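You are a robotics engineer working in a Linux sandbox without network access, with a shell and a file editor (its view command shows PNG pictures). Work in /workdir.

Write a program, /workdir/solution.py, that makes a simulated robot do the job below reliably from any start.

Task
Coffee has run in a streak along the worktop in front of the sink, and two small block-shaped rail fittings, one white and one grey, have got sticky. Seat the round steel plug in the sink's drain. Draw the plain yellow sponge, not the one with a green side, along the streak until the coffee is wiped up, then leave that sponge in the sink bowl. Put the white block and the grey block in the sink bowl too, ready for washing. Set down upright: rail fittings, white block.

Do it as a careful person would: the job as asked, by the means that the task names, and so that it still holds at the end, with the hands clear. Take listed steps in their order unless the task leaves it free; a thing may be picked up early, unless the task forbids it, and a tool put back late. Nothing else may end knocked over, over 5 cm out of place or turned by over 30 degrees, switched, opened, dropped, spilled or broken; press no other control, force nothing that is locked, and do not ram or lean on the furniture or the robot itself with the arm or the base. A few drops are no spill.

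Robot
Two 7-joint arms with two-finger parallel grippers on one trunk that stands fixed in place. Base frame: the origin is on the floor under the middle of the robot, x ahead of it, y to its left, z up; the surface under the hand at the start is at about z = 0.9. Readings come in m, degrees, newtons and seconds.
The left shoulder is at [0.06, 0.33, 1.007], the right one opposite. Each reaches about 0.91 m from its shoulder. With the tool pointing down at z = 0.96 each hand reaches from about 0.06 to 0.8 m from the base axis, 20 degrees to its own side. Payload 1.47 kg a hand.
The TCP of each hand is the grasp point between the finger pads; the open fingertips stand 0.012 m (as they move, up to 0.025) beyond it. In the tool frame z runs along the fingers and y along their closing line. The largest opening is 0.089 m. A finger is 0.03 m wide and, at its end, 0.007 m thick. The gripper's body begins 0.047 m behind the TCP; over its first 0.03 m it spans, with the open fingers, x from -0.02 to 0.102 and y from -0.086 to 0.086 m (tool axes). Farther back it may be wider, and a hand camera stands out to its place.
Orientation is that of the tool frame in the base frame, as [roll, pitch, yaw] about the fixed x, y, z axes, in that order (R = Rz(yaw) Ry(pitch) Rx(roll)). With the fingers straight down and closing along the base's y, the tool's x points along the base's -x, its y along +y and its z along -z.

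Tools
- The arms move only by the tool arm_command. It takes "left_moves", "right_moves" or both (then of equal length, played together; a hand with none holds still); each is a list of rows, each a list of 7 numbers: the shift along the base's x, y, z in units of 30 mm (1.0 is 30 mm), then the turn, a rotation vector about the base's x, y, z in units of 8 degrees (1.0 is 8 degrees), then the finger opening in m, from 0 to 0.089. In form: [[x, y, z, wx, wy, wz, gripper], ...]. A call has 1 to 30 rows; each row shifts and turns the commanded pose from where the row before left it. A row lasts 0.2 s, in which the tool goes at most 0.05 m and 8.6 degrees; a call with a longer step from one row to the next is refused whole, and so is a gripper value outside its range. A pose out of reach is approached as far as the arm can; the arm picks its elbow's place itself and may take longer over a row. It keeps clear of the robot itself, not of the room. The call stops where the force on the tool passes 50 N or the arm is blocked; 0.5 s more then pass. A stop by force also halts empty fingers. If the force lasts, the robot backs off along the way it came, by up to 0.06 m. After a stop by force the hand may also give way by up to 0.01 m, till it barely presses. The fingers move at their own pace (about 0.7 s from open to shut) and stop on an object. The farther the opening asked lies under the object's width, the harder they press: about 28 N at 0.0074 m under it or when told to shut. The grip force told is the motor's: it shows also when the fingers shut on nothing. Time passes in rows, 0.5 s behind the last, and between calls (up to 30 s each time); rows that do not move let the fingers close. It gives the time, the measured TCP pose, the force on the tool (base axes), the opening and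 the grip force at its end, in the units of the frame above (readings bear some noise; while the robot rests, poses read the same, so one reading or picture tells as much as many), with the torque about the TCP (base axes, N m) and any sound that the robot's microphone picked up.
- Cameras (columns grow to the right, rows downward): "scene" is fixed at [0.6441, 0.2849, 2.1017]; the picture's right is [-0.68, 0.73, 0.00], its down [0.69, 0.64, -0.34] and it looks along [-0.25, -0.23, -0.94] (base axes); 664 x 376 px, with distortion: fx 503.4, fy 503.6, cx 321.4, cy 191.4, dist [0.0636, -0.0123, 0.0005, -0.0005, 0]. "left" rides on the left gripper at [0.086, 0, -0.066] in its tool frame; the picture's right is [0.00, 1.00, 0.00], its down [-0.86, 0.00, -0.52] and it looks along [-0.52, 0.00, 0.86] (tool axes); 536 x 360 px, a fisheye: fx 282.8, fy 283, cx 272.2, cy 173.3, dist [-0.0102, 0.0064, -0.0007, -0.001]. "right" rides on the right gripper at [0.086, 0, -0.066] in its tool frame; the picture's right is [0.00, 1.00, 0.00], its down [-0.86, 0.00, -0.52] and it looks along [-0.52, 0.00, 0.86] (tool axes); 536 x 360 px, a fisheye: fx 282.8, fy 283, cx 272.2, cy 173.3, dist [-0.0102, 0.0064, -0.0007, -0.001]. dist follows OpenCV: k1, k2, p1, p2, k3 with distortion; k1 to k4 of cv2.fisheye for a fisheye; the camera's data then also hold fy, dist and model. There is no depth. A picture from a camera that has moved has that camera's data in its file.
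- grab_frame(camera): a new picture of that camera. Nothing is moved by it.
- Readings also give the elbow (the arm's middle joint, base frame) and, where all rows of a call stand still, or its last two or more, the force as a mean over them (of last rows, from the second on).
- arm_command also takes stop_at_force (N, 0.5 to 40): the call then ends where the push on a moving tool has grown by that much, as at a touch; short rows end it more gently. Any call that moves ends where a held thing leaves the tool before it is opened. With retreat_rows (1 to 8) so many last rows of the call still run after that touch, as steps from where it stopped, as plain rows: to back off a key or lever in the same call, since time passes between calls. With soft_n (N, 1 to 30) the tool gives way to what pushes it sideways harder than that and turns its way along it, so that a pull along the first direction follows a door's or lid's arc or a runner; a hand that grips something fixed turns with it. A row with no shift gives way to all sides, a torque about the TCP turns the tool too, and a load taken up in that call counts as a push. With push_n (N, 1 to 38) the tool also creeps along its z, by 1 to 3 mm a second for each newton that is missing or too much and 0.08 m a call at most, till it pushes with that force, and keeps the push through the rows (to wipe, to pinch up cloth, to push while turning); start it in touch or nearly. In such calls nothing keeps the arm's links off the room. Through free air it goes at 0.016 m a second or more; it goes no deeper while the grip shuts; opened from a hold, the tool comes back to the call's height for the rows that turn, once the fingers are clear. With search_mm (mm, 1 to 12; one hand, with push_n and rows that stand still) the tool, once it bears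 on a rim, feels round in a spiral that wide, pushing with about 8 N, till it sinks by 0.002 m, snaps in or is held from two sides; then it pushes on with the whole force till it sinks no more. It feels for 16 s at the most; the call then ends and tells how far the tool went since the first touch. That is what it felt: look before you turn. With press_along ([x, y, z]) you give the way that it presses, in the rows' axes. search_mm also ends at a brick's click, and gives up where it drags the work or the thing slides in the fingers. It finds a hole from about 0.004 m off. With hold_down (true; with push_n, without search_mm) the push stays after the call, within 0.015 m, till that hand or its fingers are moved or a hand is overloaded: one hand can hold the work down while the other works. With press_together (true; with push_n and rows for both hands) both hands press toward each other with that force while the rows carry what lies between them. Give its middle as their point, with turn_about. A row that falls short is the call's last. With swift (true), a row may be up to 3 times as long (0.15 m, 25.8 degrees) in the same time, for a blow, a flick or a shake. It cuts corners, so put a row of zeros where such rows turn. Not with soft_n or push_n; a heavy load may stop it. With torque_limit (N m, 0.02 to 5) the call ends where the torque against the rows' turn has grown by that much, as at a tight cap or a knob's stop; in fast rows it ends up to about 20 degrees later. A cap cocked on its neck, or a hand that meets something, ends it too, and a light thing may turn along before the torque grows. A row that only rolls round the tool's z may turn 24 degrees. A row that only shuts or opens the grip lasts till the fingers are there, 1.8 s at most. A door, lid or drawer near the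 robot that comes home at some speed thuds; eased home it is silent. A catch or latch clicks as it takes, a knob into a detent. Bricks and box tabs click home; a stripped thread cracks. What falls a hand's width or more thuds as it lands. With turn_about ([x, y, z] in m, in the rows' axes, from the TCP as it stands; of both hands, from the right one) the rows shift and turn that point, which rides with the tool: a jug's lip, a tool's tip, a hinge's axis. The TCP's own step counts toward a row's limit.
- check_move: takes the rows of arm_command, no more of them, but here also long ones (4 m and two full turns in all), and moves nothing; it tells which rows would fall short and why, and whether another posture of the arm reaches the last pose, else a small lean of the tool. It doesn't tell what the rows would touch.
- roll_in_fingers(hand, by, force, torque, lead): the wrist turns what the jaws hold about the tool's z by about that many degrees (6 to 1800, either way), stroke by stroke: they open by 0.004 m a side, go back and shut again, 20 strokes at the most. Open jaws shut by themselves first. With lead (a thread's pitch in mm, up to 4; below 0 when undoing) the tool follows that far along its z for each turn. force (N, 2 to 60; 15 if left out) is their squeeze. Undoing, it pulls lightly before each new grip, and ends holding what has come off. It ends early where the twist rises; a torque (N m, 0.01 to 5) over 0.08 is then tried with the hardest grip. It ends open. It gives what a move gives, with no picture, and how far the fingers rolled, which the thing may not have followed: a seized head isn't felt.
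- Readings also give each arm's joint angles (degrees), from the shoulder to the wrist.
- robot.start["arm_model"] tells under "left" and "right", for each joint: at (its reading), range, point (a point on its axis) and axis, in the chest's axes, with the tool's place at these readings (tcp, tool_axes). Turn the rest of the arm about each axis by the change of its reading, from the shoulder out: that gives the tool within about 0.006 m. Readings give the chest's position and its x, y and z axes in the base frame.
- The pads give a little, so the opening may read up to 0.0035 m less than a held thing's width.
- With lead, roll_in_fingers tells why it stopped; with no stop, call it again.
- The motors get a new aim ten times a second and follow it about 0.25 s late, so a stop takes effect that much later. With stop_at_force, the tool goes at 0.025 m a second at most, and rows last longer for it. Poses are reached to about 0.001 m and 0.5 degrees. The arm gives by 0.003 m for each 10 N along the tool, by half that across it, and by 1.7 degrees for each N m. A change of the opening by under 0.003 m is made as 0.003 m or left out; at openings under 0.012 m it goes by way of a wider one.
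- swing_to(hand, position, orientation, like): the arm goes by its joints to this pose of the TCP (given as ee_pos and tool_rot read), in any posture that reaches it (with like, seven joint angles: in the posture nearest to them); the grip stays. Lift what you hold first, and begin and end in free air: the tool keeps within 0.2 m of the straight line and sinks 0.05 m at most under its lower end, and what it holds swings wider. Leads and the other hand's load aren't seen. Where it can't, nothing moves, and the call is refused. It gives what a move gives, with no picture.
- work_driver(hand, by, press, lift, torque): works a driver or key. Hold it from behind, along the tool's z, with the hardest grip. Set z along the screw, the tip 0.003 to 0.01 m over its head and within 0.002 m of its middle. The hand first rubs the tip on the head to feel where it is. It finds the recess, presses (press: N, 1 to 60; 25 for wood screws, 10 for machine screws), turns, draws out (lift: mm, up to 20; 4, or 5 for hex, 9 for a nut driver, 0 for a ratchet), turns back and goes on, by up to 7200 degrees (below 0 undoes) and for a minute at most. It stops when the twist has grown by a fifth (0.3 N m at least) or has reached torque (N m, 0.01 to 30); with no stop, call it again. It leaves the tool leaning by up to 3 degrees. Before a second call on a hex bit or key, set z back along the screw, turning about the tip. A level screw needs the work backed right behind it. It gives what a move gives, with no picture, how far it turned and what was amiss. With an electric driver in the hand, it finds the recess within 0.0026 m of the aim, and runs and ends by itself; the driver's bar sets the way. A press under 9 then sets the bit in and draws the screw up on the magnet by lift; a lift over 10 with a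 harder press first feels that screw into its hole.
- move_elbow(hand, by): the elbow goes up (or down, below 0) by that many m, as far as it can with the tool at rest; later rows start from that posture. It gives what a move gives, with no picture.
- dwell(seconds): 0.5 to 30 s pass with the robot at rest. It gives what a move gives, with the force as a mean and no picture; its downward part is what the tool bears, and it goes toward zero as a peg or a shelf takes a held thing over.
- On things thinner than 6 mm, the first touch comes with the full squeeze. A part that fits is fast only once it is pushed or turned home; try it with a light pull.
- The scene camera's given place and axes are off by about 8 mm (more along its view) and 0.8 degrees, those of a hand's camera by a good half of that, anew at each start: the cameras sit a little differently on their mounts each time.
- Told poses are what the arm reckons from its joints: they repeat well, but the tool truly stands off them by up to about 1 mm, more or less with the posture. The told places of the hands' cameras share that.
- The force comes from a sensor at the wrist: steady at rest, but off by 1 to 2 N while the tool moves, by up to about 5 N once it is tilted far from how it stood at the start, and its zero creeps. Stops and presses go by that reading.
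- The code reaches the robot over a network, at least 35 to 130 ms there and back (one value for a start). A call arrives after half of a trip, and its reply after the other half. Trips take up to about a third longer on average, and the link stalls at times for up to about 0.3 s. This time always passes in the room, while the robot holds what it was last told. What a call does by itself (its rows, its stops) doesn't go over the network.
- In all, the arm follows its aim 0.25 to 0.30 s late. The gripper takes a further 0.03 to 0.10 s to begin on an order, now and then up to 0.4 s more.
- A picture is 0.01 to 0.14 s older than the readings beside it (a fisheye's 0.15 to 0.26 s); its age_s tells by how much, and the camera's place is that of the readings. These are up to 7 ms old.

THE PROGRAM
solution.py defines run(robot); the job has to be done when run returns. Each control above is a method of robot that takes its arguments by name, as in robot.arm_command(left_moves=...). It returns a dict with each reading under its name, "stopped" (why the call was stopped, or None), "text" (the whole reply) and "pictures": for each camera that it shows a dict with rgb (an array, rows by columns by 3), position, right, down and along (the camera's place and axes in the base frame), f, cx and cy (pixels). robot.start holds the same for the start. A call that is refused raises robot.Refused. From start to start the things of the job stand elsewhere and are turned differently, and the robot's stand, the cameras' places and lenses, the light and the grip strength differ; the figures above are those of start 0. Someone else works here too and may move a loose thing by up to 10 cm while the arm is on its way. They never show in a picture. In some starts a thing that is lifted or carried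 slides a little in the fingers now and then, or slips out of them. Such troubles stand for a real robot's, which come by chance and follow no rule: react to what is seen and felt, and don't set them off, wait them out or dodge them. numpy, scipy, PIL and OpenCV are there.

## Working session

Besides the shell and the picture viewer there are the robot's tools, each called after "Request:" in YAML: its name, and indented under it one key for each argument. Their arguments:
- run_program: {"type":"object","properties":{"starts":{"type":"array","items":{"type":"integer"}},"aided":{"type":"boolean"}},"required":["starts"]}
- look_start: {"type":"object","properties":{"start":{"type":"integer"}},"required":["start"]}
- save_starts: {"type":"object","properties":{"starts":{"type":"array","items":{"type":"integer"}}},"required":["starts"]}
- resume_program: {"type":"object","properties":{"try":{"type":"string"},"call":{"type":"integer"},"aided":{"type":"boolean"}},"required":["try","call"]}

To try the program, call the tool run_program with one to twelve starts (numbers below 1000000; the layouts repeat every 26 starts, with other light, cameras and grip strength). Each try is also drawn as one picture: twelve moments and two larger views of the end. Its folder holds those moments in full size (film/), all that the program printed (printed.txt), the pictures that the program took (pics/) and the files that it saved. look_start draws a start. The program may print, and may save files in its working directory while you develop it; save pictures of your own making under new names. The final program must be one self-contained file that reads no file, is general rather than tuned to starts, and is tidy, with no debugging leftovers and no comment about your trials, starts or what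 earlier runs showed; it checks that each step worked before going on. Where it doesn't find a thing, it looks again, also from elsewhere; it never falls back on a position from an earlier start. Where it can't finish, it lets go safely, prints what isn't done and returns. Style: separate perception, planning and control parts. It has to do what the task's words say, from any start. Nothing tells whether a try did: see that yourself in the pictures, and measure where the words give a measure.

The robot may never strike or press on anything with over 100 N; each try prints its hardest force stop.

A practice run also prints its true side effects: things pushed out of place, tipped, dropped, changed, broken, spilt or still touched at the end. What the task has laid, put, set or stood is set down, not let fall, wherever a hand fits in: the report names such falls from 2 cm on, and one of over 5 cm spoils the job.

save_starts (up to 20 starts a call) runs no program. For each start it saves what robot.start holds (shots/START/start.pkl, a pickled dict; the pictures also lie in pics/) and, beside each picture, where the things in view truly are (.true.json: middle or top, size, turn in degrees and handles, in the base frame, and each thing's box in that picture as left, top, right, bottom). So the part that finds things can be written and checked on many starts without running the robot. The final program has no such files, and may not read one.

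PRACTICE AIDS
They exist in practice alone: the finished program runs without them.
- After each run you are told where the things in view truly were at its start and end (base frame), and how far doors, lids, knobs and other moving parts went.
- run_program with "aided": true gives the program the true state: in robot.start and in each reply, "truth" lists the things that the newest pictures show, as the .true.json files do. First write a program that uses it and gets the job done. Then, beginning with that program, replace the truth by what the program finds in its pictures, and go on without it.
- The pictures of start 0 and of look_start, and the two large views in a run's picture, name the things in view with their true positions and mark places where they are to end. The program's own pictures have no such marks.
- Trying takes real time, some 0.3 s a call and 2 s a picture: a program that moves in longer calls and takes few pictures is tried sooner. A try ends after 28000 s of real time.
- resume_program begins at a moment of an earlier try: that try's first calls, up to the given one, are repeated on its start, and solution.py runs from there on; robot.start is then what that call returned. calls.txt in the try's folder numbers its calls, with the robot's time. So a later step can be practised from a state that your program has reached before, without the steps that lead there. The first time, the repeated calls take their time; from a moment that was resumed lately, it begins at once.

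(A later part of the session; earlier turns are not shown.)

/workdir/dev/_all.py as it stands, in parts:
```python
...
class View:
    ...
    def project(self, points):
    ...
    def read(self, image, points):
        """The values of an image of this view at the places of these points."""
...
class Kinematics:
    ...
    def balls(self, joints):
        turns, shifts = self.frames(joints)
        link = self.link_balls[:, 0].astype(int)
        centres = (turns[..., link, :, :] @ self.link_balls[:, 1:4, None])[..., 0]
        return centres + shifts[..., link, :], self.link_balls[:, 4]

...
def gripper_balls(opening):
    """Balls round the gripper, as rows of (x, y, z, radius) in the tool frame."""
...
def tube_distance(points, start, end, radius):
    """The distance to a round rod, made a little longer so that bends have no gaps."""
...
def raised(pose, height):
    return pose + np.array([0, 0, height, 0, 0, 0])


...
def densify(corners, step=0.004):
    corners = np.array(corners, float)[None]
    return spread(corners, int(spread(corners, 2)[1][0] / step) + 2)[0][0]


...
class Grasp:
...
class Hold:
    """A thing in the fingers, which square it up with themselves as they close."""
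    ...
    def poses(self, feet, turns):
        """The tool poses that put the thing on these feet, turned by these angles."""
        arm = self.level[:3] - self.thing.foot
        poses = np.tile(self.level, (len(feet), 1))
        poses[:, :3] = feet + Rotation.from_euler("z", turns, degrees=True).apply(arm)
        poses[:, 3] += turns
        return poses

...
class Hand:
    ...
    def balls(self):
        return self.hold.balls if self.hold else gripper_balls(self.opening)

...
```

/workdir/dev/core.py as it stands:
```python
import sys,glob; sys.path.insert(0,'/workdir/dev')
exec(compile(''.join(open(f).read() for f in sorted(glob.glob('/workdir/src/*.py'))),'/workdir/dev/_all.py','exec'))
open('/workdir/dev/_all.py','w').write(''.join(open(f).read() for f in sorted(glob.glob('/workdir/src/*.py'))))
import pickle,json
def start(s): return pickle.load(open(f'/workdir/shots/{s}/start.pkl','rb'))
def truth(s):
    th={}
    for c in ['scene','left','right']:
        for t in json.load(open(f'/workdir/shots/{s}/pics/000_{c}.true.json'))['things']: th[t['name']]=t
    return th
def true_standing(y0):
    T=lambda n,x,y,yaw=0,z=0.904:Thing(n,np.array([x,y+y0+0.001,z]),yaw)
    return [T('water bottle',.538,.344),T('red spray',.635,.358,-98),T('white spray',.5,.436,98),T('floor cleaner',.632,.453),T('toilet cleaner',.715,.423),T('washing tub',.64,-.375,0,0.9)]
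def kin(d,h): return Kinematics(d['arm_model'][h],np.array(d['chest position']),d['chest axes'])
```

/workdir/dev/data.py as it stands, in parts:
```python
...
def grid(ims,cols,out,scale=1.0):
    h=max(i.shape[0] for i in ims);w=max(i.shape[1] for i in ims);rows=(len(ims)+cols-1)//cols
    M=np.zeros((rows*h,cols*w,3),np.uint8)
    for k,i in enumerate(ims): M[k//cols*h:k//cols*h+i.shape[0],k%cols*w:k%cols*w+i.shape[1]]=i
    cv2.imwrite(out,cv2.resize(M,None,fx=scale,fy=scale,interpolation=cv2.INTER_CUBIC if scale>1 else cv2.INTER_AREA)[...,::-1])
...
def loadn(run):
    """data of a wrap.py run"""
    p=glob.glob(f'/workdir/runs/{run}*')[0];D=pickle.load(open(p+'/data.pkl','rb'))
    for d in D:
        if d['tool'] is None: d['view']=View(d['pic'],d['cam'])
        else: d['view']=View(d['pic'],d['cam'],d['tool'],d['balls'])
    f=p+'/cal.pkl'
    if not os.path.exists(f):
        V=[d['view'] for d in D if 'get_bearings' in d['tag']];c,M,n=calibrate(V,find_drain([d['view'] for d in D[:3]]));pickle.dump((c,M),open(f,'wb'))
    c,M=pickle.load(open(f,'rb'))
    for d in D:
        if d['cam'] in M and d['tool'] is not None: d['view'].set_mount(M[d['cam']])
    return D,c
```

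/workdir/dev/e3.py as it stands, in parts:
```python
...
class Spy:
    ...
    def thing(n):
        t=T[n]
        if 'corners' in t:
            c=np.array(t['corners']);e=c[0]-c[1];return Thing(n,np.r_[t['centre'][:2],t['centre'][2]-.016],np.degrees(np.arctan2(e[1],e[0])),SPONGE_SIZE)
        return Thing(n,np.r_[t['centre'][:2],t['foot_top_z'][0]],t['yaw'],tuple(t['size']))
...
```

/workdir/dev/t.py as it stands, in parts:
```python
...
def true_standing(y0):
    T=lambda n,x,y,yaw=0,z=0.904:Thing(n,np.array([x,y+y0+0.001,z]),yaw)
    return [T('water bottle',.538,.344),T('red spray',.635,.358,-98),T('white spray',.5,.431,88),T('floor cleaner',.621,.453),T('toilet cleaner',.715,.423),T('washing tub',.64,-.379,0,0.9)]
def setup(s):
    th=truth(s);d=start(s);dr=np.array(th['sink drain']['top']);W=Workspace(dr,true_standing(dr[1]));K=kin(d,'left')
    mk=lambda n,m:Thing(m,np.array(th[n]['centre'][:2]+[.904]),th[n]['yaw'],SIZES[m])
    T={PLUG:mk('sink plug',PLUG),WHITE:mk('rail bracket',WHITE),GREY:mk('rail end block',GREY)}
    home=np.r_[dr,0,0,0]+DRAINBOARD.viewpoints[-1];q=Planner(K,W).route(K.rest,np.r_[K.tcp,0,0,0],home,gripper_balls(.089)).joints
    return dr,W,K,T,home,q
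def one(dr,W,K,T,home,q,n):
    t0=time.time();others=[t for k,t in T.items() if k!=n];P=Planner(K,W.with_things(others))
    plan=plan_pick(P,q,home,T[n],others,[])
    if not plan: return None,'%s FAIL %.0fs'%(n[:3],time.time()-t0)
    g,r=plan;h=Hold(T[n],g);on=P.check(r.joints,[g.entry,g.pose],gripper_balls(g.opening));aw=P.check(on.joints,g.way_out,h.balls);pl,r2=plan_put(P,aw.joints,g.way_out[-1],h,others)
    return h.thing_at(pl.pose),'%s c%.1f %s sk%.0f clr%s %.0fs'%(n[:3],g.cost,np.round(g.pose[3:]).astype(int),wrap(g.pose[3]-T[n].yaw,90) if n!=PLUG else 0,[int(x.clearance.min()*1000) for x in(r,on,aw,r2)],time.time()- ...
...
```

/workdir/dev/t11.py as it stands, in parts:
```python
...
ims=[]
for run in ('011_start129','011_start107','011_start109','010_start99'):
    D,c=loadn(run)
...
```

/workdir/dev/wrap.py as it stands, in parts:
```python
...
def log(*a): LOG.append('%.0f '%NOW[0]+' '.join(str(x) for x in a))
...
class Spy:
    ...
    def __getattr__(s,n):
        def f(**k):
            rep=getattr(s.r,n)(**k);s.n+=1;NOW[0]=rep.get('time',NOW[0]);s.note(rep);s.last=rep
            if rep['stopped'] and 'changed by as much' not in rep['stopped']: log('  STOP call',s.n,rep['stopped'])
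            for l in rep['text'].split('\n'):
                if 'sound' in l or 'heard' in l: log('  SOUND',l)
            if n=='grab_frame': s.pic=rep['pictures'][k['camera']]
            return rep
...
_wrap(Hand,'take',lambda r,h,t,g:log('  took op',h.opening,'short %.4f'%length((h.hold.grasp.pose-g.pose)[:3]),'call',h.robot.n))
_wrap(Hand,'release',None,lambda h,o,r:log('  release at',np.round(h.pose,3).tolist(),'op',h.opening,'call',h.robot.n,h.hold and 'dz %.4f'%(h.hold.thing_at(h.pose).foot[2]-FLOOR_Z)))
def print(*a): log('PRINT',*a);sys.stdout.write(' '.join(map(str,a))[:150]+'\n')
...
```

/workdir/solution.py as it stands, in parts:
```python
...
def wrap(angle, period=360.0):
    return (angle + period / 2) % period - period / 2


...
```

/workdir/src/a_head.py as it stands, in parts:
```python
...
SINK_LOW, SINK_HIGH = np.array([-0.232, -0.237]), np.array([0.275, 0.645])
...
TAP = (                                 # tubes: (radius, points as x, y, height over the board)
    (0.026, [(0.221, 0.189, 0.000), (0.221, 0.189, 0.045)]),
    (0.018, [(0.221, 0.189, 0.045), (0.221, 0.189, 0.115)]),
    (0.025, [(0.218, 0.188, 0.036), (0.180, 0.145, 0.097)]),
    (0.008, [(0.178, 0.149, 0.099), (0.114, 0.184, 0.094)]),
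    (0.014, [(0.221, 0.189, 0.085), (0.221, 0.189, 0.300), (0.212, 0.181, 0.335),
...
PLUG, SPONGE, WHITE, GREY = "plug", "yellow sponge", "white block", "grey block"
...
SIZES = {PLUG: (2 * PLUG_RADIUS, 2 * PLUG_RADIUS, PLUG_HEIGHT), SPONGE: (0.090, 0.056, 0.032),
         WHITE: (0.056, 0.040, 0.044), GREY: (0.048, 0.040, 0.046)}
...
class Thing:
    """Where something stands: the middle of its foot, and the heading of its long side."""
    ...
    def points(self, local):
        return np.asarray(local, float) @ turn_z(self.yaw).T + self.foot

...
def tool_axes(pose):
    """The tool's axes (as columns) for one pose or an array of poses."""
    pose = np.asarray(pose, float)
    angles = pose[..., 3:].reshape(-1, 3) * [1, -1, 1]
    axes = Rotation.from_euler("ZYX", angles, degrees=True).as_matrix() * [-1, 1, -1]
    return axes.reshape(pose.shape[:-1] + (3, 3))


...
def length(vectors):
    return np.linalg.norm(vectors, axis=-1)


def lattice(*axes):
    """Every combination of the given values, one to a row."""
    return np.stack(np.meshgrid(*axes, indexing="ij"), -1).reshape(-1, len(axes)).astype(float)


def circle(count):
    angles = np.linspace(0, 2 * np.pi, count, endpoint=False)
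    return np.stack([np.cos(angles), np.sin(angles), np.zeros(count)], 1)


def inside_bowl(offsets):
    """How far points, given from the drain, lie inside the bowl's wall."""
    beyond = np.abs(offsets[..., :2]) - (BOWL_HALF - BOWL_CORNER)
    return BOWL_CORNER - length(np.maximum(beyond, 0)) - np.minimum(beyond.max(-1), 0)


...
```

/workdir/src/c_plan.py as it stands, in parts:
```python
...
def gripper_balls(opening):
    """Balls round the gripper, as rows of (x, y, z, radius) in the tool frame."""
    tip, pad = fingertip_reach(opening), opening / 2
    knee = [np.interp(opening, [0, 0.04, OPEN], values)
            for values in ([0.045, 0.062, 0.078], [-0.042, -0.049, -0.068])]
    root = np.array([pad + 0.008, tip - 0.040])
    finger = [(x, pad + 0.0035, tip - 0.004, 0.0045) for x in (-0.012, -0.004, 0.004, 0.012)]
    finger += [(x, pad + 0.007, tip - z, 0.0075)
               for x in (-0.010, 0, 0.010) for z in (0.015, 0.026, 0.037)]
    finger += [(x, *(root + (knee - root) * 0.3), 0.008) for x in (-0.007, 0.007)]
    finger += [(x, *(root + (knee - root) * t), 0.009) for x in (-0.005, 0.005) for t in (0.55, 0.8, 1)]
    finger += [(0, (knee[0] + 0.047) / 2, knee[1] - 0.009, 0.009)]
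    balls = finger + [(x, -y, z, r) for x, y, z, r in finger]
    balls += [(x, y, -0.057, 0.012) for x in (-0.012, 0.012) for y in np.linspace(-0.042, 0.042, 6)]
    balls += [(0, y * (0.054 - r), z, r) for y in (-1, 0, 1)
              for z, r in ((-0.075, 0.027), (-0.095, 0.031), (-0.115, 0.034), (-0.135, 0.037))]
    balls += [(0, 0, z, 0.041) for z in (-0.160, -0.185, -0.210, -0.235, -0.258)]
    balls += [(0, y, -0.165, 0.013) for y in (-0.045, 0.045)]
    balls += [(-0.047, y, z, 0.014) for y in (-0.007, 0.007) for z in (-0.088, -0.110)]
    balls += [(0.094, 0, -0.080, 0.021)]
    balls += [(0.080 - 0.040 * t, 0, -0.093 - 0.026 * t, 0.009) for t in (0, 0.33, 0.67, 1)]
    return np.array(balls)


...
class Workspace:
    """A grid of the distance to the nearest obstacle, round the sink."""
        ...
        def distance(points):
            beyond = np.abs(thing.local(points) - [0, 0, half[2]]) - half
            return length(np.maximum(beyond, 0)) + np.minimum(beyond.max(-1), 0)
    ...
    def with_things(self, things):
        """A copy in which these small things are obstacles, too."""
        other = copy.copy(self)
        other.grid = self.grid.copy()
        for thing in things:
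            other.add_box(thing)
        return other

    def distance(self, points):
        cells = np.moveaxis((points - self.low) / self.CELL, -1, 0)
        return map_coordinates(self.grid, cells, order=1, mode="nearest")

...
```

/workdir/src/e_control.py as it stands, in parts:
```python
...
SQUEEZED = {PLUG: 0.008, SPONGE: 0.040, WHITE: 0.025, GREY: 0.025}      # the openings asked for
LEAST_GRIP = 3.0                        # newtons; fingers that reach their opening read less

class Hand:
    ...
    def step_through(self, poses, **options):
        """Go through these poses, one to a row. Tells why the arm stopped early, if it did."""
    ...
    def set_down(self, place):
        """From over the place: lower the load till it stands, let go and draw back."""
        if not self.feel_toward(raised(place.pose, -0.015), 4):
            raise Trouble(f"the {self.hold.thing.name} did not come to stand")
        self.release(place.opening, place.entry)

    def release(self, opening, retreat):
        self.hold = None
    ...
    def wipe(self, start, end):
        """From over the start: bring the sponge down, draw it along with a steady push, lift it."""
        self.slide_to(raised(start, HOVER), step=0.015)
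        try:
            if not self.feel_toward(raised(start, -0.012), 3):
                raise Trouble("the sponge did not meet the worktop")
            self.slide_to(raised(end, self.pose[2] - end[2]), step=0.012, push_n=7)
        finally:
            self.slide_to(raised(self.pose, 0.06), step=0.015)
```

```bash
cd /workdir/dev; cat > t13.py <<'E'
from data import *
D,c=loadn('011_start109')
e=[d for d in D if d['tag'].endswith('pick_up')][-1];print(e['tool'])
g=np.array([0.623, 0.174, 0.942, 148.071, -35.0, -10.0]);t=Thing(GREY,np.array([.641,.166,.904]),151,SIZES[GREY])
o=np.array([.485,-.051,.904])
def gaps(poses,balls):
    C=balls[:,:3]@np.swapaxes(tool_axes(poses),-1,-2)+poses[:,None,:3];r=[]
    for rad,pts in TAP[2:4]:
        d=tube_distance(C,np.array(pts[0])+o,np.array(pts[1])+o,rad)-balls[:,3];i,k=np.unravel_index(d.argmin(),d.shape)
        r.append('%.1f at %d/%d ball%s world%s'%(d.min()*1000,i,len(poses),np.round(balls[k]*1000).astype(int),np.round((C[i,k]-o)*1000).astype(int)))
    return r
print('in',gaps(densify([e['tool'],g]),gripper_balls(.066)))
for op in (.06,.05,.04): print('close',gaps(g[None],gripper_balls(op)))
h=Hold(t,Grasp(g,e['tool'],.066,.04))
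print('out',gaps(densify([g,raised(g,.008),e['tool']]),h.balls))
ims=[]
for run in ('011_start109','011_start107'):
  D,c=loadn(run)
  F=[d for d in D if 'get_bearings' in d['tag'] and d['cam']=='left' and d['tool'] is not None]
  for d in [F[1],F[6],F[7],F[8]]:
    v=d['view'];oo=np.r_[c[:2],.904];q=v.project(oo+[.17,.165,.08]);r=v.focal[0]*.09/length(oo+[.17,.165,.08]-v.position);px=380;k=px/2/r
    im=cv2.warpAffine(v.rgb,np.array([[k,0,px/2-k*q[0]],[0,k,px/2-k*q[1]]]),(px,px),flags=cv2.INTER_CUBIC)
    for rad,pts in TAP[:4]:
        a,b=np.array(pts)+oo;ax=(b-a)/length(b-a);u=np.cross(ax,[1,0,0.1]);u/=length(u);w=np.cross(ax,u);cc=circle(30)
        for tt_ in (0,.5,1):
            for p in v.project(a+(b-a)*tt_+rad*(cc[:,:1]*u+cc[:,1:2]*w)): cv2.circle(im,tuple(((p-q)*k+px/2).round().astype(int).tolist()),1,(0,255,0),-1)
    ims.append(im)
grid(ims,4,'o.png')
E
OMP_NUM_THREADS=1 python3 t13.py | cut -c1-420
```

```text
[  0.5868   0.1833   0.9955 148.3    -34.7     -9.6   ]
in ['35.1 at 17/18 ball[ 94   0 -80  21] world[158 196 156]', '6.3 at 17/18 ball[ 12  42 -57  12] world[ 95 191  85]']
close ['35.1 at 0/1 ball[ 94   0 -80  21] world[158 196 156]', '6.3 at 0/1 ball[ 12  42 -57  12] world[ 95 191  85]']
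close ['35.1 at 0/1 ball[ 94   0 -80  21] world[158 196 156]', '6.3 at 0/1 ball[ 12  42 -57  12] world[ 95 191  85]']
close ['35.1 at 0/1 ball[ 94   0 -80  21] world[158 196 156]', '6.3 at 0/1 ball[ 12  42 -57  12] world[ 95 191  85]']
out ['16.0 at 2/18 ball[29 12 21  8] world[165 198  44]', '5.7 at 2/18 ball[ 12  42 -57  12] world[ 95 191  93]']
```

View /workdir/dev/o.png

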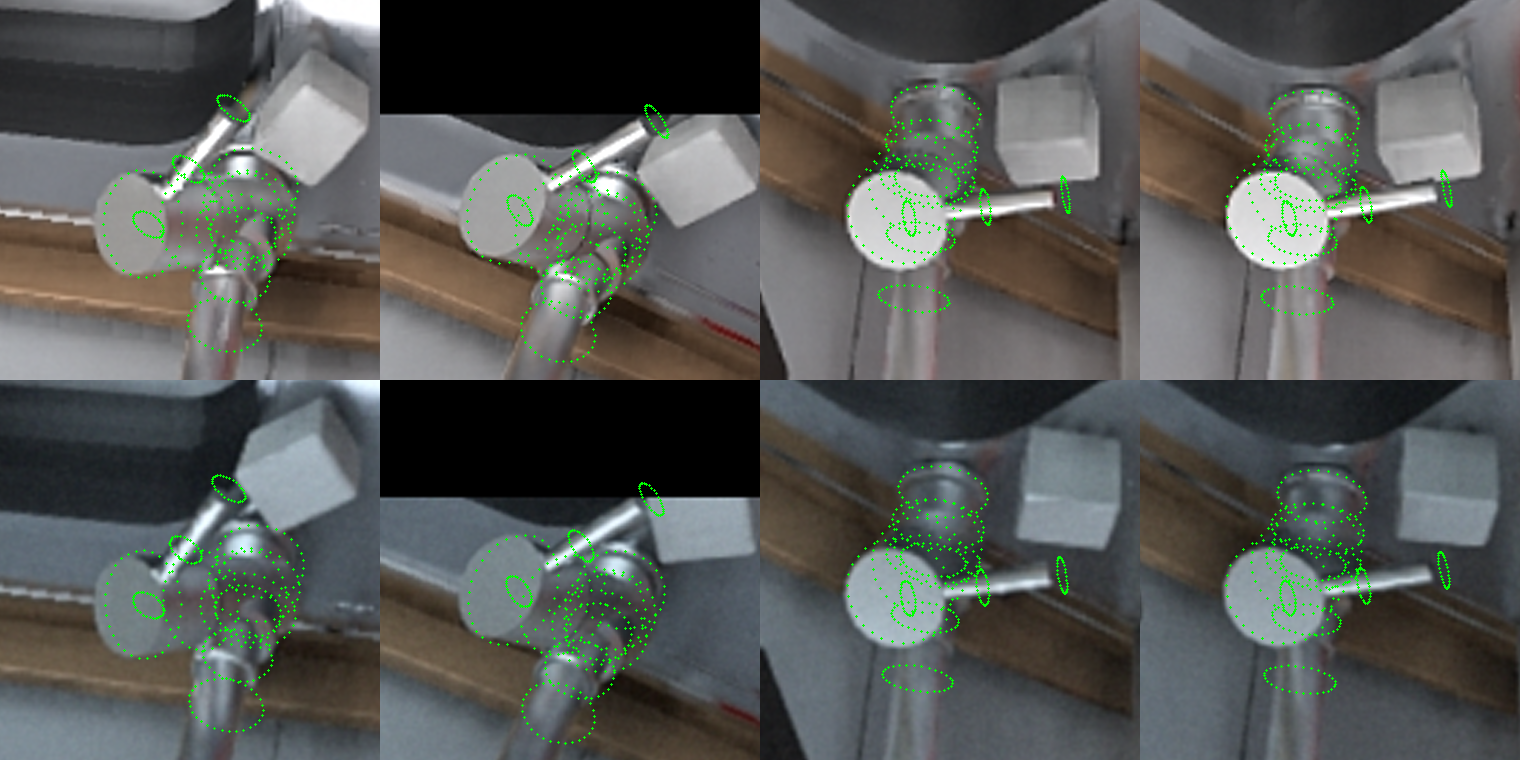

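```bash
cd /workdir; python3 - <<'E'
p='src/a_head.py';s=open(p).read()
s=s.replace("(0.008, [(0.178, 0.149, 0.099), (0.114, 0.184, 0.094)]),","(0.010, [(0.178, 0.149, 0.099), (0.114, 0.184, 0.094)]),")
open(p,'w').write(s)
p='src/c_plan.py';s=open(p).read()
s=s.replace("""    finger += [(0, (knee[0]""","""    finger += [(x, pad + 0.005, tip - 0.055, 0.008) for x in (-0.009, 0.009)]
    finger += [(0, (knee[0]""")
open(p,'w').write(s)
E
grep -n "grey\|entry" runs/011_start119/log.txt | cut -c1-170 | tail -9; cd dev; cat > mc.py <<'E'
from t import *
# usage: mc.py seed n mode ; mode noise|move
seed,n,mode=int(sys.argv[1]),int(sys.argv[2]),sys.argv[3]
rng=np.random.default_rng(seed)
lay=[int(a) for a in sys.argv[4:]] or list(range(26))
for i in range(n):
    s=lay[i%len(lay)] if mode=='noise' else rng.choice(lay)
    dr,W,K,T,home,q=setup(s)
    if mode=='noise':
        name=GREY;T[name].foot[:2]+=rng.normal(0,.001,2);T[name].yaw+=rng.normal(0,1.5)
        st=true_standing(dr[1])
        for b in st: b.foot[:2]+=rng.normal(0,.0015,2);b.yaw+=rng.normal(0,3)
        W=Workspace(dr,st)
    else:
        name=[PLUG,WHITE,GREY][i%3]
        while True:
            a=rng.uniform(0,6.283);t=replace(T[name],foot=T[name].foot+rng.uniform(.03,.1)*np.array([np.cos(a),np.sin(a),0]))
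            rest=[x for k,x in T.items() if k!=name and list(T).index(k)>list(T).index(name)]
            P=t.points(lattice([-.5,0,.5],[-.5,0,.5],[.5,1])*t.size)*[1,1,1]+[0,0,.02]
            if (inside_bowl(P-dr)<-.002).all() and (P[:,0]-dr[0]>SINK_LOW[0]).all() and W.with_things([replace(x,size=(*x.size[:2],.1)) for x in rest]).distance(P).min()>.01: break
        T[name]=t
    if name!=PLUG: T[PLUG]=replace(T[PLUG],foot=dr);T[SPONGE]=Thing(SPONGE,dr+[rng.choice([-.08,.08]),-.06,0],50,SIZES[SPONGE])
    if name==GREY: T[WHITE]=replace(T[WHITE],foot=dr+[rng.choice([-.08,.1]),.06,0])
    t,m=one(dr,W,K,T,home,q,name)
    print(s,np.round((T[name].foot-dr)[:2]*1000).astype(int),int(T[name].yaw),m,flush=True)
E
export OMP_NUM_THREADS=1; (timeout 560 python3 mc.py 1 24 noise 21 25 3 5 6 7 > mc1.txt &  timeout 560 python3 mc.py 2 60 move > mc2.txt; wait); sort -n mc1.txt; grep -c . mc2.txt; awk '{split($0,a," c"); if ($0~/FAIL/ || a[2]+0>4.5) print}' mc2.txt
```

```text
19:212 found 5 ['grey ', 'white'] grey  [0.675, 0.256, 0.904] y62 s0.76 err[-1, -2] | white [0.447, 0.229, 0.904] y117 s0.70 err[0, -1]
21:220   entry True white [0.446, 0.229, 0.904] y116 s0.74 err[-1, -1]
25:266 found 5 ['grey '] grey  [0.675, 0.257, 0.904] y58 s0.74 err[-1, -1]
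26:266 pick grey block ([0.675, 0.257, 0.95, 148.471, 0.0, -2.0], 'c3.3 op0.071 clr0.007')
27:287   entry False grey  [0.676, 0.258, 0.904] y61 s0.08 err[55, 4]
28:313 found 5 ['grey '] grey  [0.621, 0.253, 0.904] y59 s0.82 err[0, -1]
29:313 pick grey block ([0.622, 0.255, 0.946, 59.094, 20.0, -2.0], 'c1.9 op0.063 clr0.025')
30:327   entry True grey  [0.62, 0.25, 0.904] y61 s0.90 err[-1, -4]
33:358 found 4 ['grey ', 'plug', 'white', 'yello'] grey  [0.586, -0.044, 0.754] y-1 s0.86 err[0, -1] | plug [0.485, -0.003, 0.754] y0 s0.76 err[0, -2] | white [0.567, 0.0
3 [136 210] 126 gre c4.1 [137 -25  -8] sk10 clr[14, 12, 8, 19] 8s
3 [137 208] 126 gre c4.1 [137 -25  -6] sk11 clr[10, 10, 8, 17] 9s
3 [138 209] 127 gre c4.4 [138 -25  -6] sk10 clr[10, 10, 8, 17] 8s
3 [139 209] 127 gre c5.0 [138 -25  -6] sk10 clr[10, 9, 7, 16] 8s
5 [155 218] 152 gre c8.2 [146 -35 -12] sk-7 clr[7, 5, 4, 10] 16s
5 [156 218] 148 gre c8.1 [145 -35 -12] sk-4 clr[7, 5, 4, 9] 15s
5 [157 217] 151 gre c8.0 [148 -40 -12] sk-4 clr[6, 6, 5, 8] 15s
5 [158 217] 153 gre c9.1 [164 -50 -10] sk10 clr[6, 5, 0, 9] 16s
6 [143 227] 127 gre c6.7 [134 -25 -14] sk7 clr[13, 9, 7, 19] 19s
6 [143 229] 125 gre c7.4 [133 -25 -16] sk7 clr[12, 10, 7, 17] 20s
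6 [143 229] 127 gre c8.3 [131 -25 -16] sk4 clr[8, 8, 7, 15] 18s
6 [144 229] 129 gre c7.0 [137 -25 -12] sk7 clr[9, 9, 8, 15] 20s
7 [147 233] 146 gre c6.8 [ 60  20 -12] sk4 clr[15, 8, 7, 21] 18s
7 [147 234] 144 gre c6.8 [ 58  20 -12] sk3 clr[16, 8, 7, 19] 20s
7 [147 234] 145 gre c6.3 [ 59  20 -12] sk4 clr[15, 8, 7, 20] 20s
7 [148 233] 147 gre c7.2 [ 57  20 -12] sk-0 clr[14, 6, 7, 21] 21s
21 [173 265] 113 gre c12.4 [207 -40   0] sk3 clr[13, 3, 6, 24] 19s
21 [175 264] 113 gre c13.3 [175   0  -2] sk-28 clr[6, 5, 5, 4] 19s
21 [175 266] 112 gre c12.7 [175   0  -2] sk-28 clr[6, 5, 5, 3] 18s
21 [175 267] 113 gre c12.1 [214 -40   4] sk10 clr[13, 3, 8, 26] 19s
25 [251 337] 57 gre c10.2 [36 10  8] sk-21 clr[13, 8, 8, 8] 15s
25 [253 336] 58 gre c11.3 [37 10  8] sk-21 clr[10, 5, 6, 6] 14s
25 [253 338] 52 gre c10.7 [39 10  8] sk-14 clr[8, 5, 6, 6] 18s
25 [254 336] 56 gre c12.0 [35 10  8] sk-21 clr[12, 5, 8, 12] 16s
60
7 [174 255] 147 gre c4.7 [150   5   2] sk4 clr[8, 8, 9, 10] 9s
13 [141 254] -69 gre c7.2 [ 90  15 -10] sk-21 clr[11, 8, 8, 29] 18s
25 [211 298] 57 gre c5.9 [126  10   2] sk-21 clr[3, 9, 3, 3] 18s
25 [217 294] 57 gre c6.2 [126   5  -2] sk-21 clr[8, 8, 9, 7] 17s
23 [175 257] -90 gre c4.7 [256   0  -4] sk-14 clr[11, 9, 9, 10] 9s
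21 [105 224] 152 plu c5.6 [165 -20   0] sk0 clr[8, 8, 10, 25] 4s
23 [145 264] -90 gre c5.1 [ 83  25 -10] sk-7 clr[19, 8, 7, 25] 17s
25 [206 292] 57 gre c7.2 [344   0  10] sk18 clr[9, 9, 7, 5] 39s
```

```bash
cd /workdir; grep -h "MOVED\|SOUND\|STOP" runs/01*/log.txt | head; python3 - <<'E'
p='src/e_control.py';s=open(p).read()
s=s.replace("""did not come to stand")
        self.release""","""did not come to stand")
        if self.hold.thing.name == PLUG:
            self.step_through([self.pose] * 10, push_n=SEATING_PUSH, press_along=[0, 0, -1])
        self.release""")
s=s.replace("LEAST_GRIP = 3.0  ","SEATING_PUSH, WIPING_PUSH = 32, 7       # newtons\nLEAST_GRIP = 3.0  ")
s=s.replace("push_n=7)","push_n=WIPING_PUSH)")
open(p,'w').write(s)
p='dev/wrap.py';s=open(p).read()
s=s.replace("""            if n=='grab_frame': s.pic""","""            if 'press_along' in k: log('  PRESS',s.prev['left_ee_pos'],rep['left_ee_pos'],rep['left_force'],rep['text'][:200].replace('\\n',' '))
            s.prev=rep
            if n=='grab_frame': s.pic""")
s=s.replace("'call',h.robot.n,h.hold and","'call',h.robot.n,'F',h.robot.last.get(h.name+'_finger_force'),h.hold and")
open(p,'w').write(s)
E
cat src/*.py dev/wrap.py > solution.py; python3 -c "import ast;ast.parse(open('solution.py').read())"
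```

```text
(no output)
```

Request:
run_program:
  starts: [133,135,151,155,130,131,134,138,139,140,143,144]
  aided: true

```text
start 133: the program ran to its end; ended at 608 s after 406 calls; force stops 0; side effects: none; picture: runs/012_start133/film.png
truly, at the start (base frame, m): sink plug middle [0.336, 0.166, 0.912], turned -92.0 degrees; sink drain top [0.485, -0.051, 0.754], turned -90.0 degrees; yellow sponge middle [0.44, -0.34, 0.916]; sink bowl top [0.485, -0.051, 0.754], turned -90.0 degrees; rail bracket middle [0.427, 0.181, 0.926], turned -152.0 degrees; rail end block middle [0.623, 0.158, 0.927], turned 127.0 degrees; lid middle [0.538, 0.294, 1.153], turned -76.0 degrees; white edging strip middle [0.288, 0.267, 0.906], turned -75.0 degrees; ironing water bottle middle [0.538, 0.294, 1.031], turned -76.0 degrees; white edging strip middle [0.335, 0.308, 0.906], turned -66.0 degrees; limescale spray trigger middle [0.495, 0.422, 1.129], turned to -0.0 degrees (shut 0.0, open 24.0); limescale spray middle [0.5, 0.386, 1.036], turned -82.0 degrees; white edging strip middle [0.366, 0.371, 0.906], turned -66.0 degrees; degreaser spray trigger middle [0.631, 0.277, 1.099], turned to -0.0 degrees (shut 0.0, open 24.0); nail brush middle [0.26, -0.34, 0.917], turned -75.0 degrees; degreaser spray middle [0.635, 0.308, 1.018], turned 82.0 degrees
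truly, at the end (base frame, m): sink plug middle [0.485, -0.054, 0.762], turned -90.0 degrees; sink drain top [0.485, -0.051, 0.754], turned -90.0 degrees; yellow sponge middle [0.44, -0.34, 0.916]; sink bowl top [0.485, -0.051, 0.754], turned -90.0 degrees; rail bracket middle [0.427, 0.181, 0.926], turned -152.0 degrees; rail end block middle [0.623, 0.158, 0.927], turned 127.0 degrees; lid middle [0.538, 0.294, 1.153], turned -76.0 degrees; sponge middle [0.3, -0.55, 0.916]; nail brush middle [0.26, -0.34, 0.917], turned -75.0 degrees; limescale spray middle [0.5, 0.386, 1.036], turned -82.0 degrees; white edging strip middle [0.366, 0.371, 0.906], turned -66.0 degrees; white edging strip middle [0.335, 0.308, 0.906], turned -66.0 degrees; ironing water bottle middle [0.538, 0.294, 1.031], turned -76.0 degrees; white edging strip middle [0.288, 0.267, 0.906], turned -75.0 degrees; crank washer crank middle [0.64, -0.451, 1.057], turned to 0.0 degrees (shut 0.0, open 360.0); tap aerator middle [0.31, -0.7, 0.908], turned -90.0 degrees
truly, parts that move: limescale spray trigger turns from 0 (shut) to 24 (open) degrees: -0 at the start, -0 to -0 on the way, -0 at the end; degreaser spray trigger turns from 0 (shut) to 24 (open) degrees: -0 at the start, -0 to -0 on the way, -0 at the end; sink tap lever turns from 0 (shut) to 60 (open) degrees: -0 at the start, -0 to -0 on the way, -0 at the end; crank washer crank turns from 0 (shut) to 360 (open) degrees: 0 at the start, 0 to 0 on the way, 0 at the end; ultrasonic bath time button slides from 0 (shut) to 3 (open) mm: -0 at the start, -0 to -0 on the way, -0 at the end; white sink drawer slides from 0 (shut) to 330 (open) mm: 0 at the start, 0 to 0 on the way, 0 at the end
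Setback in seating the plug in the drain: the left arm fell short of its goal
Setback in seating the plug in the drain: the left arm fell short of its goal
Setback in seating the plug in the drain: the left arm fell short of its goal
Setback in seating the plug in the drain: the left arm fell short of its goal
Setback in seating the plug in the drain: the left arm fell short of its goal
Setback in seating the plug in the drain: the left arm fell short of its goal
Setback in seating the plug in the drain: the left arm fell short of its goal
Setback in seating the plug in the drain: the left arm fell short of its goal
Setback in seating the plug in the drain: the left arm fell short of its goal
Setback in seating the plug in the drain: the left arm fell short of its goal
Stopped: the left arm fell short of its goal
Not done: seating the plug in the drain
Not done: wiping up the coffee
Not done: leaving the sponge in the bowl
Not done: standing the white block in the bowl
Not done: standing the grey block in the bowl

start 135: the program ran to its end; ended at 592 s after 406 calls; force stops 0; side effects: none; picture: runs/012_start135/film.png
truly, at the start (base frame, m): sink plug middle [0.345, 0.178, 0.912], turned -90.0 degrees; sink drain top [0.485, -0.051, 0.754], turned -90.0 degrees; yellow sponge middle [0.44, -0.34, 0.916]; sink bowl top [0.485, -0.051, 0.754], turned -90.0 degrees; rail bracket middle [0.45, 0.262, 0.926], turned -138.0 degrees; rail end block middle [0.641, 0.166, 0.927], turned 151.0 degrees; lid middle [0.538, 0.294, 1.153], turned -76.0 degrees; ironing water bottle middle [0.538, 0.294, 1.031], turned -76.0 degrees; limescale spray trigger middle [0.495, 0.422, 1.129], turned to -0.0 degrees (shut 0.0, open 24.0); degreaser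 spray trigger middle [0.631, 0.277, 1.099], turned to -0.0 degrees (shut 0.0, open 24.0); white edging strip middle [0.288, 0.267, 0.906], turned -75.0 degrees; white edging strip middle [0.335, 0.308, 0.906], turned -66.0 degrees; limescale spray middle [0.5, 0.386, 1.036], turned -82.0 degrees; nail brush middle [0.26, -0.34, 0.917], turned -75.0 degrees; white edging strip middle [0.365, 0.371, 0.906], turned -67.0 degrees; sink tap lever middle [0.668, 0.101, 0.992], turned to -0.0 degrees (shut 0.0, open 60.0)
truly, at the end (base frame, m): sink plug middle [0.484, -0.052, 0.762], turned -90.0 degrees; sink drain top [0.485, -0.051, 0.754], turned -90.0 degrees; yellow sponge middle [0.44, -0.34, 0.916]; sink bowl top [0.485, -0.051, 0.754], turned -90.0 degrees; rail bracket middle [0.45, 0.262, 0.926], turned -138.0 degrees; rail end block middle [0.641, 0.166, 0.927], turned 151.0 degrees; lid middle [0.538, 0.294, 1.153], turned -76.0 degrees; sponge middle [0.3, -0.55, 0.916]; nail brush middle [0.26, -0.34, 0.917], turned -75.0 degrees; limescale spray middle [0.5, 0.386, 1.036], turned -82.0 degrees; white edging strip middle [0.365, 0.371, 0.906], turned -67.0 degrees; white edging strip middle [0.335, 0.308, 0.906], turned -66.0 degrees; ironing water bottle middle [0.538, 0.294, 1.031], turned -76.0 degrees; white edging strip middle [0.288, 0.267, 0.906], turned -75.0 degrees; crank washer crank middle [0.64, -0.451, 1.057], turned to 0.0 degrees (shut 0.0, open 360.0); tap aerator middle [0.31, -0.7, 0.908], turned -90.0 degrees
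truly, parts that move: limescale spray trigger turns from 0 (shut) to 24 (open) degrees: -0 at the start, -0 to -0 on the way, -0 at the end; degreaser spray trigger turns from 0 (shut) to 24 (open) degrees: -0 at the start, -0 to -0 on the way, -0 at the end; sink tap lever turns from 0 (shut) to 60 (open) degrees: -0 at the start, -0 to -0 on the way, -0 at the end; crank washer crank turns from 0 (shut) to 360 (open) degrees: 0 at the start, 0 to 0 on the way, 0 at the end; ultrasonic bath time button slides from 0 (shut) to 3 (open) mm: -0 at the start, -0 to -0 on the way, -0 at the end; white sink drawer slides from 0 (shut) to 330 (open) mm: 0 at the start, 0 to 0 on the way, 0 at the end
Setback in seating the plug in the drain: the left arm fell short of its goal
Setback in seating the plug in the drain: the left arm fell short of its goal
Setback in seating the plug in the drain: the left arm fell short of its goal
Setback in seating the plug in the drain: the left arm fell short of its goal
Setback in seating the plug in the drain: the left arm fell short of its goal
Setback in seating the plug in the drain: the left arm fell short of its goal
Setback in seating the plug in the drain: the left arm fell short of its goal
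Setback in seating the plug in the drain: the left arm fell short of its goal
Setback in seating the plug in the drain: the left arm fell short of its goal
Setback in seating the plug in the drain: the left arm fell short of its goal
Stopped: the left arm fell short of its goal
Not done: seating the plug in the drain
Not done: wiping up the coffee
Not done: leaving the sponge in the bowl
Not done: standing the white block in the bowl
Not done: standing the grey block in the bowl

start 151: the program ran to its end; ended at 599 s after 406 calls; force stops 0; side effects: none; picture: runs/012_start151/film.png
truly, at the start (base frame, m): sink plug middle [0.56, 0.13, 0.912], turned 152.0 degrees; sink drain top [0.485, -0.101, 0.754], turned -90.0 degrees; yellow sponge middle [0.44, -0.39, 0.916]; sink bowl top [0.485, -0.101, 0.754], turned -90.0 degrees; rail bracket middle [0.445, 0.225, 0.926], turned -116.0 degrees; rail end block middle [0.66, 0.165, 0.927], turned 113.0 degrees; lid middle [0.538, 0.244, 1.153], turned -76.0 degrees; ironing water bottle middle [0.538, 0.244, 1.031], turned -76.0 degrees; limescale spray trigger middle [0.495, 0.372, 1.129], turned to -0.0 degrees (shut 0.0, open 24.0); degreaser spray trigger middle [0.631, 0.227, 1.099], turned to -0.0 degrees (shut 0.0, open 24.0); limescale spray middle [0.5, 0.336, 1.036], turned -82.0 degrees; white edging strip middle [0.288, 0.217, 0.906], turned -75.0 degrees; nail brush middle [0.26, -0.39, 0.917], turned -75.0 degrees; white edging strip middle [0.335, 0.258, 0.906], turned -66.0 degrees; sink tap lever middle [0.668, 0.051, 0.992], turned to -0.0 degrees (shut 0.0, open 60.0); degreaser spray middle [0.635, 0.258, 1.018], turned 82.0 degrees
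truly, at the end (base frame, m): sink plug middle [0.478, -0.098, 0.762], turned 151.0 degrees; sink drain top [0.485, -0.101, 0.754], turned -90.0 degrees; yellow sponge middle [0.44, -0.39, 0.916]; sink bowl top [0.485, -0.101, 0.754], turned -90.0 degrees; rail bracket middle [0.445, 0.225, 0.926], turned -116.0 degrees; rail end block middle [0.66, 0.165, 0.927], turned 113.0 degrees; nail brush middle [0.26, -0.39, 0.917], turned -75.0 degrees; lid middle [0.538, 0.244, 1.153], turned -76.0 degrees; sponge middle [0.3, -0.6, 0.916]; limescale spray middle [0.5, 0.336, 1.036], turned -82.0 degrees; white edging strip middle [0.365, 0.321, 0.906], turned -67.0 degrees; white edging strip middle [0.335, 0.258, 0.906], turned -66.0 degrees; ironing water bottle middle [0.538, 0.244, 1.031], turned -76.0 degrees; crank washer crank middle [0.64, -0.501, 1.057], turned to 0.0 degrees (shut 0.0, open 360.0); white edging strip middle [0.288, 0.217, 0.906], turned -75.0 degrees; floor cleaner bottle middle [0.632, 0.353, 1.037], turned -85.0 degrees
truly, parts that move: limescale spray trigger turns from 0 (shut) to 24 (open) degrees: -0 at the start, -0 to -0 on the way, -0 at the end; degreaser spray trigger turns from 0 (shut) to 24 (open) degrees: -0 at the start, -0 to -0 on the way, -0 at the end; sink tap lever turns from 0 (shut) to 60 (open) degrees: -0 at the start, -0 to -0 on the way, -0 at the end; crank washer crank turns from 0 (shut) to 360 (open) degrees: 0 at the start, 0 to 0 on the way, 0 at the end; white sink drawer slides from 0 (shut) to 330 (open) mm: 0 at the start, 0 to 0 on the way, 0 at the end; ultrasonic bath time button slides from 0 (shut) to 3 (open) mm: -0 at the start, -0 to -0 on the way, -0 at the end
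Setback in seating the plug in the drain: the left arm fell short of its goal
Setback in seating the plug in the drain: the left arm fell short of its goal
Setback in seating the plug in the drain: the left arm fell short of its goal
Setback in seating the plug in the drain: the left arm fell short of its goal
Setback in seating the plug in the drain: the left arm fell short of its goal
Setback in seating the plug in the drain: the left arm fell short of its goal
Setback in seating the plug in the drain: the left arm fell short of its goal
Setback in seating the plug in the drain: the left arm fell short of its goal
Setback in seating the plug in the drain: the left arm fell short of its goal
Setback in seating the plug in the drain: the left arm fell short of its goal
Stopped: the left arm fell short of its goal
Not done: seating the plug in the drain
Not done: wiping up the coffee
Not done: leaving the sponge in the bowl
Not done: standing the white block in the bowl
Not done: standing the grey block in the bowl

start 155: the program ran to its end; ended at 585 s after 406 calls; force stops 0; side effects: none; picture: runs/012_start155/film.png
truly, at the start (base frame, m): sink plug middle [0.345, 0.228, 0.912], turned -90.0 degrees; sink drain top [0.485, -0.001, 0.754], turned -90.0 degrees; yellow sponge middle [0.44, -0.29, 0.916]; sink bowl top [0.485, -0.001, 0.754], turned -90.0 degrees; rail bracket middle [0.439, 0.234, 0.926], turned 163.0 degrees; rail end block middle [0.737, 0.336, 0.927], turned 57.0 degrees; lid middle [0.538, 0.344, 1.153], turned -76.0 degrees; white edging strip middle [0.288, 0.318, 0.906], turned -75.0 degrees; ironing water bottle middle [0.538, 0.344, 1.031], turned -76.0 degrees; white edging strip middle [0.335,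 0.359, 0.906], turned -66.0 degrees; nail brush middle [0.26, -0.29, 0.917], turned -75.0 degrees; limescale spray trigger middle [0.495, 0.472, 1.129], turned to -0.0 degrees (shut 0.0, open 24.0); limescale spray middle [0.5, 0.436, 1.036], turned -82.0 degrees; degreaser spray trigger middle [0.631, 0.327, 1.099], turned to -0.0 degrees (shut 0.0, open 24.0); white edging strip middle [0.366, 0.421, 0.906], turned -66.0 degrees; sink tap lever middle [0.668, 0.151, 0.992], turned to -0.0 degrees (shut 0.0, open 60.0)
truly, at the end (base frame, m): sink plug middle [0.484, -0.001, 0.762], turned -90.0 degrees; sink drain top [0.485, -0.001, 0.754], turned -90.0 degrees; yellow sponge middle [0.44, -0.29, 0.916]; sink bowl top [0.485, -0.001, 0.754], turned -90.0 degrees; rail bracket middle [0.439, 0.234, 0.926], turned 163.0 degrees; rail end block middle [0.737, 0.336, 0.927], turned 57.0 degrees; lid middle [0.538, 0.344, 1.153], turned -76.0 degrees; sponge middle [0.3, -0.5, 0.916]; nail brush middle [0.26, -0.29, 0.917], turned -75.0 degrees; limescale spray middle [0.5, 0.436, 1.036], turned -82.0 degrees; white edging strip middle [0.335, 0.359, 0.906], turned -66.0 degrees; white edging strip middle [0.366, 0.421, 0.906], turned -66.0 degrees; ironing water bottle middle [0.538, 0.344, 1.031], turned -76.0 degrees; white edging strip middle [0.288, 0.318, 0.906], turned -75.0 degrees; tap aerator middle [0.31, -0.65, 0.908], turned -90.0 degrees; ultrasonic bath time button middle [0.402, -0.7, 0.946], slid to -0.0 (shut 0.0, open 0.003)
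truly, parts that move: limescale spray trigger turns from 0 (shut) to 24 (open) degrees: -0 at the start, -0 to -0 on the way, -0 at the end; degreaser spray trigger turns from 0 (shut) to 24 (open) degrees: -0 at the start, -0 to -0 on the way, -0 at the end; sink tap lever turns from 0 (shut) to 60 (open) degrees: -0 at the start, -0 to -0 on the way, -0 at the end; crank washer crank turns from 0 (shut) to 360 (open) degrees: 0 at the start, 0 to 0 on the way, 0 at the end; ultrasonic bath time button slides from 0 (shut) to 3 (open) mm: -0 at the start, -0 to -0 on the way, -0 at the end; ultrasonic bath lid turns from 0 (shut) to 105 (open) degrees: -0 at the start, -0 to -0 on the way, -0 at the end; white sink drawer slides from 0 (shut) to 330 (open) mm: 0 at the start, 0 to 0 on the way, 0 at the end
Setback in seating the plug in the drain: the left arm fell short of its goal
Setback in seating the plug in the drain: the left arm fell short of its goal
Setback in seating the plug in the drain: the left arm fell short of its goal
Setback in seating the plug in the drain: the left arm fell short of its goal
Setback in seating the plug in the drain: the left arm fell short of its goal
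Setback in seating the plug in the drain: the left arm fell short of its goal
Setback in seating the plug in the drain: the left arm fell short of its goal
Setback in seating the plug in the drain: the left arm fell short of its goal
Setback in seating the plug in the drain: the left arm fell short of its goal
Setback in seating the plug in the drain: the left arm fell short of its goal
Stopped: the left arm fell short of its goal
Not done: seating the plug in the drain
Not done: wiping up the coffee
Not done: leaving the sponge in the bowl
Not done: standing the white block in the bowl
Not done: standing the grey block in the bowl

start 130: the program ran to its end; ended at 611 s after 401 calls; force stops 0; side effects: none; picture: runs/012_start130/film.png
truly, at the start (base frame, m): sink plug middle [0.324, 0.158, 0.912], turned -88.0 degrees; sink drain top [0.485, -0.051, 0.754], turned -90.0 degrees; yellow sponge middle [0.44, -0.34, 0.916]; sink bowl top [0.485, -0.051, 0.754], turned -90.0 degrees; rail bracket middle [0.431, 0.175, 0.926], turned -166.0 degrees; rail end block middle [0.599, 0.169, 0.927], turned 54.0 degrees; lid middle [0.538, 0.294, 1.153], turned -76.0 degrees; ironing water bottle middle [0.538, 0.294, 1.031], turned -76.0 degrees; white edging strip middle [0.288, 0.267, 0.906], turned -75.0 degrees; degreaser spray trigger middle [0.631, 0.277, 1.099], turned to -0.0 degrees (shut 0.0, open 24.0); limescale spray trigger middle [0.495, 0.422, 1.129], turned to -0.0 degrees (shut 0.0, open 24.0); white edging strip middle [0.335, 0.308, 0.906], turned -66.0 degrees; limescale spray middle [0.5, 0.386, 1.036], turned -82.0 degrees; sink tap lever middle [0.668, 0.101, 0.992], turned to -0.0 degrees (shut 0.0, open 60.0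); white edging strip middle [0.366, 0.371, 0.906], turned -66.0 degrees; nail brush middle [0.26, -0.34, 0.917], turned -75.0 degrees
truly, at the end (base frame, m): sink plug middle [0.482, -0.051, 0.762], turned -90.0 degrees; sink drain top [0.485, -0.051, 0.754], turned -90.0 degrees; yellow sponge middle [0.44, -0.34, 0.916]; sink bowl top [0.485, -0.051, 0.754], turned -90.0 degrees; rail bracket middle [0.431, 0.175, 0.926], turned -166.0 degrees; rail end block middle [0.599, 0.169, 0.927], turned 54.0 degrees; lid middle [0.538, 0.294, 1.153], turned -76.0 degrees; sponge middle [0.3, -0.55, 0.916]; nail brush middle [0.26, -0.34, 0.917], turned -75.0 degrees; limescale spray middle [0.5, 0.386, 1.036], turned -82.0 degrees; white edging strip middle [0.366, 0.371, 0.906], turned -66.0 degrees; white edging strip middle [0.335, 0.308, 0.906], turned -66.0 degrees; ironing water bottle middle [0.538, 0.294, 1.031], turned -76.0 degrees; white edging strip middle [0.288, 0.267, 0.906], turned -75.0 degrees; crank washer crank middle [0.64, -0.451, 1.057], turned to 0.0 degrees (shut 0.0, open 360.0); tap aerator middle [0.31, -0.7, 0.908], turned -90.0 degrees
truly, parts that move: degreaser spray trigger turns from 0 (shut) to 24 (open) degrees: -0 at the start, -0 to -0 on the way, -0 at the end; limescale spray trigger turns from 0 (shut) to 24 (open) degrees: -0 at the start, -0 to -0 on the way, -0 at the end; sink tap lever turns from 0 (shut) to 60 (open) degrees: -0 at the start, -0 to -0 on the way, -0 at the end; crank washer crank turns from 0 (shut) to 360 (open) degrees: 0 at the start, 0 to 0 on the way, 0 at the end; ultrasonic bath time button slides from 0 (shut) to 3 (open) mm: -0 at the start, -0 to -0 on the way, -0 at the end; white sink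 drawer slides from 0 (shut) to 330 (open) mm: 0 at the start, 0 to 0 on the way, 0 at the end
Setback in seating the plug in the drain: the left arm fell short of its goal
Setback in seating the plug in the drain: the left arm fell short of its goal
Setback in seating the plug in the drain: the fingers got no proper hold of the plug
Setback in seating the plug in the drain: the left arm fell short of its goal
Setback in seating the plug in the drain: the left arm fell short of its goal
Setback in seating the plug in the drain: the left arm fell short of its goal
Setback in seating the plug in the drain: the left arm fell short of its goal
Setback in seating the plug in the drain: the left arm fell short of its goal
Setback in seating the plug in the drain: the left arm fell short of its goal
Setback in seating the plug in the drain: the left arm fell short of its goal
Stopped: the left arm fell short of its goal
Not done: seating the plug in the drain
Not done: wiping up the coffee
Not done: leaving the sponge in the bowl
Not done: standing the white block in the bowl
Not done: standing the grey block in the bowl

start 131: the program ran to its end; ended at 581 s after 406 calls; force stops 0; side effects: none; picture: runs/012_start131/film.png
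truly, at the start (base frame, m): sink plug middle [0.353, 0.225, 0.912], turned 93.0 degrees; sink drain top [0.485, -0.001, 0.754], turned -90.0 degrees; yellow sponge middle [0.44, -0.29, 0.916]; sink bowl top [0.485, -0.001, 0.754], turned -90.0 degrees; rail bracket middle [0.416, 0.451, 0.926], turned 104.0 degrees; rail end block middle [0.57, 0.248, 0.927], turned 112.0 degrees; lid middle [0.538, 0.344, 1.153], turned -76.0 degrees; nail brush middle [0.26, -0.29, 0.917], turned -75.0 degrees; limescale spray trigger middle [0.495, 0.472, 1.129], turned to -0.0 degrees (shut 0.0, open 24.0); ironing water bottle middle [0.538, 0.344, 1.031], turned -76.0 degrees; white edging strip middle [0.288, 0.318, 0.906], turned -75.0 degrees; white edging strip middle [0.335, 0.359, 0.906], turned -66.0 degrees; degreaser spray trigger middle [0.631, 0.327, 1.099], turned to -0.0 degrees (shut 0.0, open 24.0); limescale spray middle [0.5, 0.436, 1.036], turned -82.0 degrees; white edging strip middle [0.366, 0.421, 0.906], turned -66.0 degrees; crank washer crank middle [0.64, -0.401, 1.057], turned to 0.0 degrees (shut 0.0, open 360.0)
truly, at the end (base frame, m): sink plug middle [0.485, 0.001, 0.762], turned 91.0 degrees; sink drain top [0.485, -0.001, 0.754], turned -90.0 degrees; yellow sponge middle [0.44, -0.29, 0.916]; sink bowl top [0.485, -0.001, 0.754], turned -90.0 degrees; rail bracket middle [0.416, 0.451, 0.926], turned 104.0 degrees; rail end block middle [0.57, 0.248, 0.927], turned 112.0 degrees; lid middle [0.538, 0.344, 1.153], turned -76.0 degrees; sponge middle [0.3, -0.5, 0.916]; nail brush middle [0.26, -0.29, 0.917], turned -75.0 degrees; limescale spray middle [0.5, 0.436, 1.036], turned -82.0 degrees; white edging strip middle [0.335, 0.359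, 0.906], turned -66.0 degrees; white edging strip middle [0.366, 0.421, 0.906], turned -66.0 degrees; ironing water bottle middle [0.538, 0.344, 1.031], turned -76.0 degrees; white edging strip middle [0.288, 0.318, 0.906], turned -75.0 degrees; tap aerator middle [0.31, -0.65, 0.908], turned -90.0 degrees; crank washer crank middle [0.64, -0.401, 1.057], turned to 0.0 degrees (shut 0.0, open 360.0)
truly, parts that move: limescale spray trigger turns from 0 (shut) to 24 (open) degrees: -0 at the start, -0 to -0 on the way, -0 at the end; degreaser spray trigger turns from 0 (shut) to 24 (open) degrees: -0 at the start, -0 to -0 on the way, -0 at the end; crank washer crank turns from 0 (shut) to 360 (open) degrees: 0 at the start, 0 to 0 on the way, 0 at the end; sink tap lever turns from 0 (shut) to 60 (open) degrees: -0 at the start, -0 to -0 on the way, -0 at the end; white sink drawer slides from 0 (shut) to 330 (open) mm: 0 at the start, 0 to 0 on the way, 0 at the end; ultrasonic bath time button slides from 0 (shut) to 3 (open) mm: -0 at the start, -0 to -0 on the way, -0 at the end; ultrasonic bath lid turns from 0 (shut) to 105 (open) degrees: -0 at the start, -0 to -0 on the way, -0 at the end
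Setback in seating the plug in the drain: the left arm fell short of its goal
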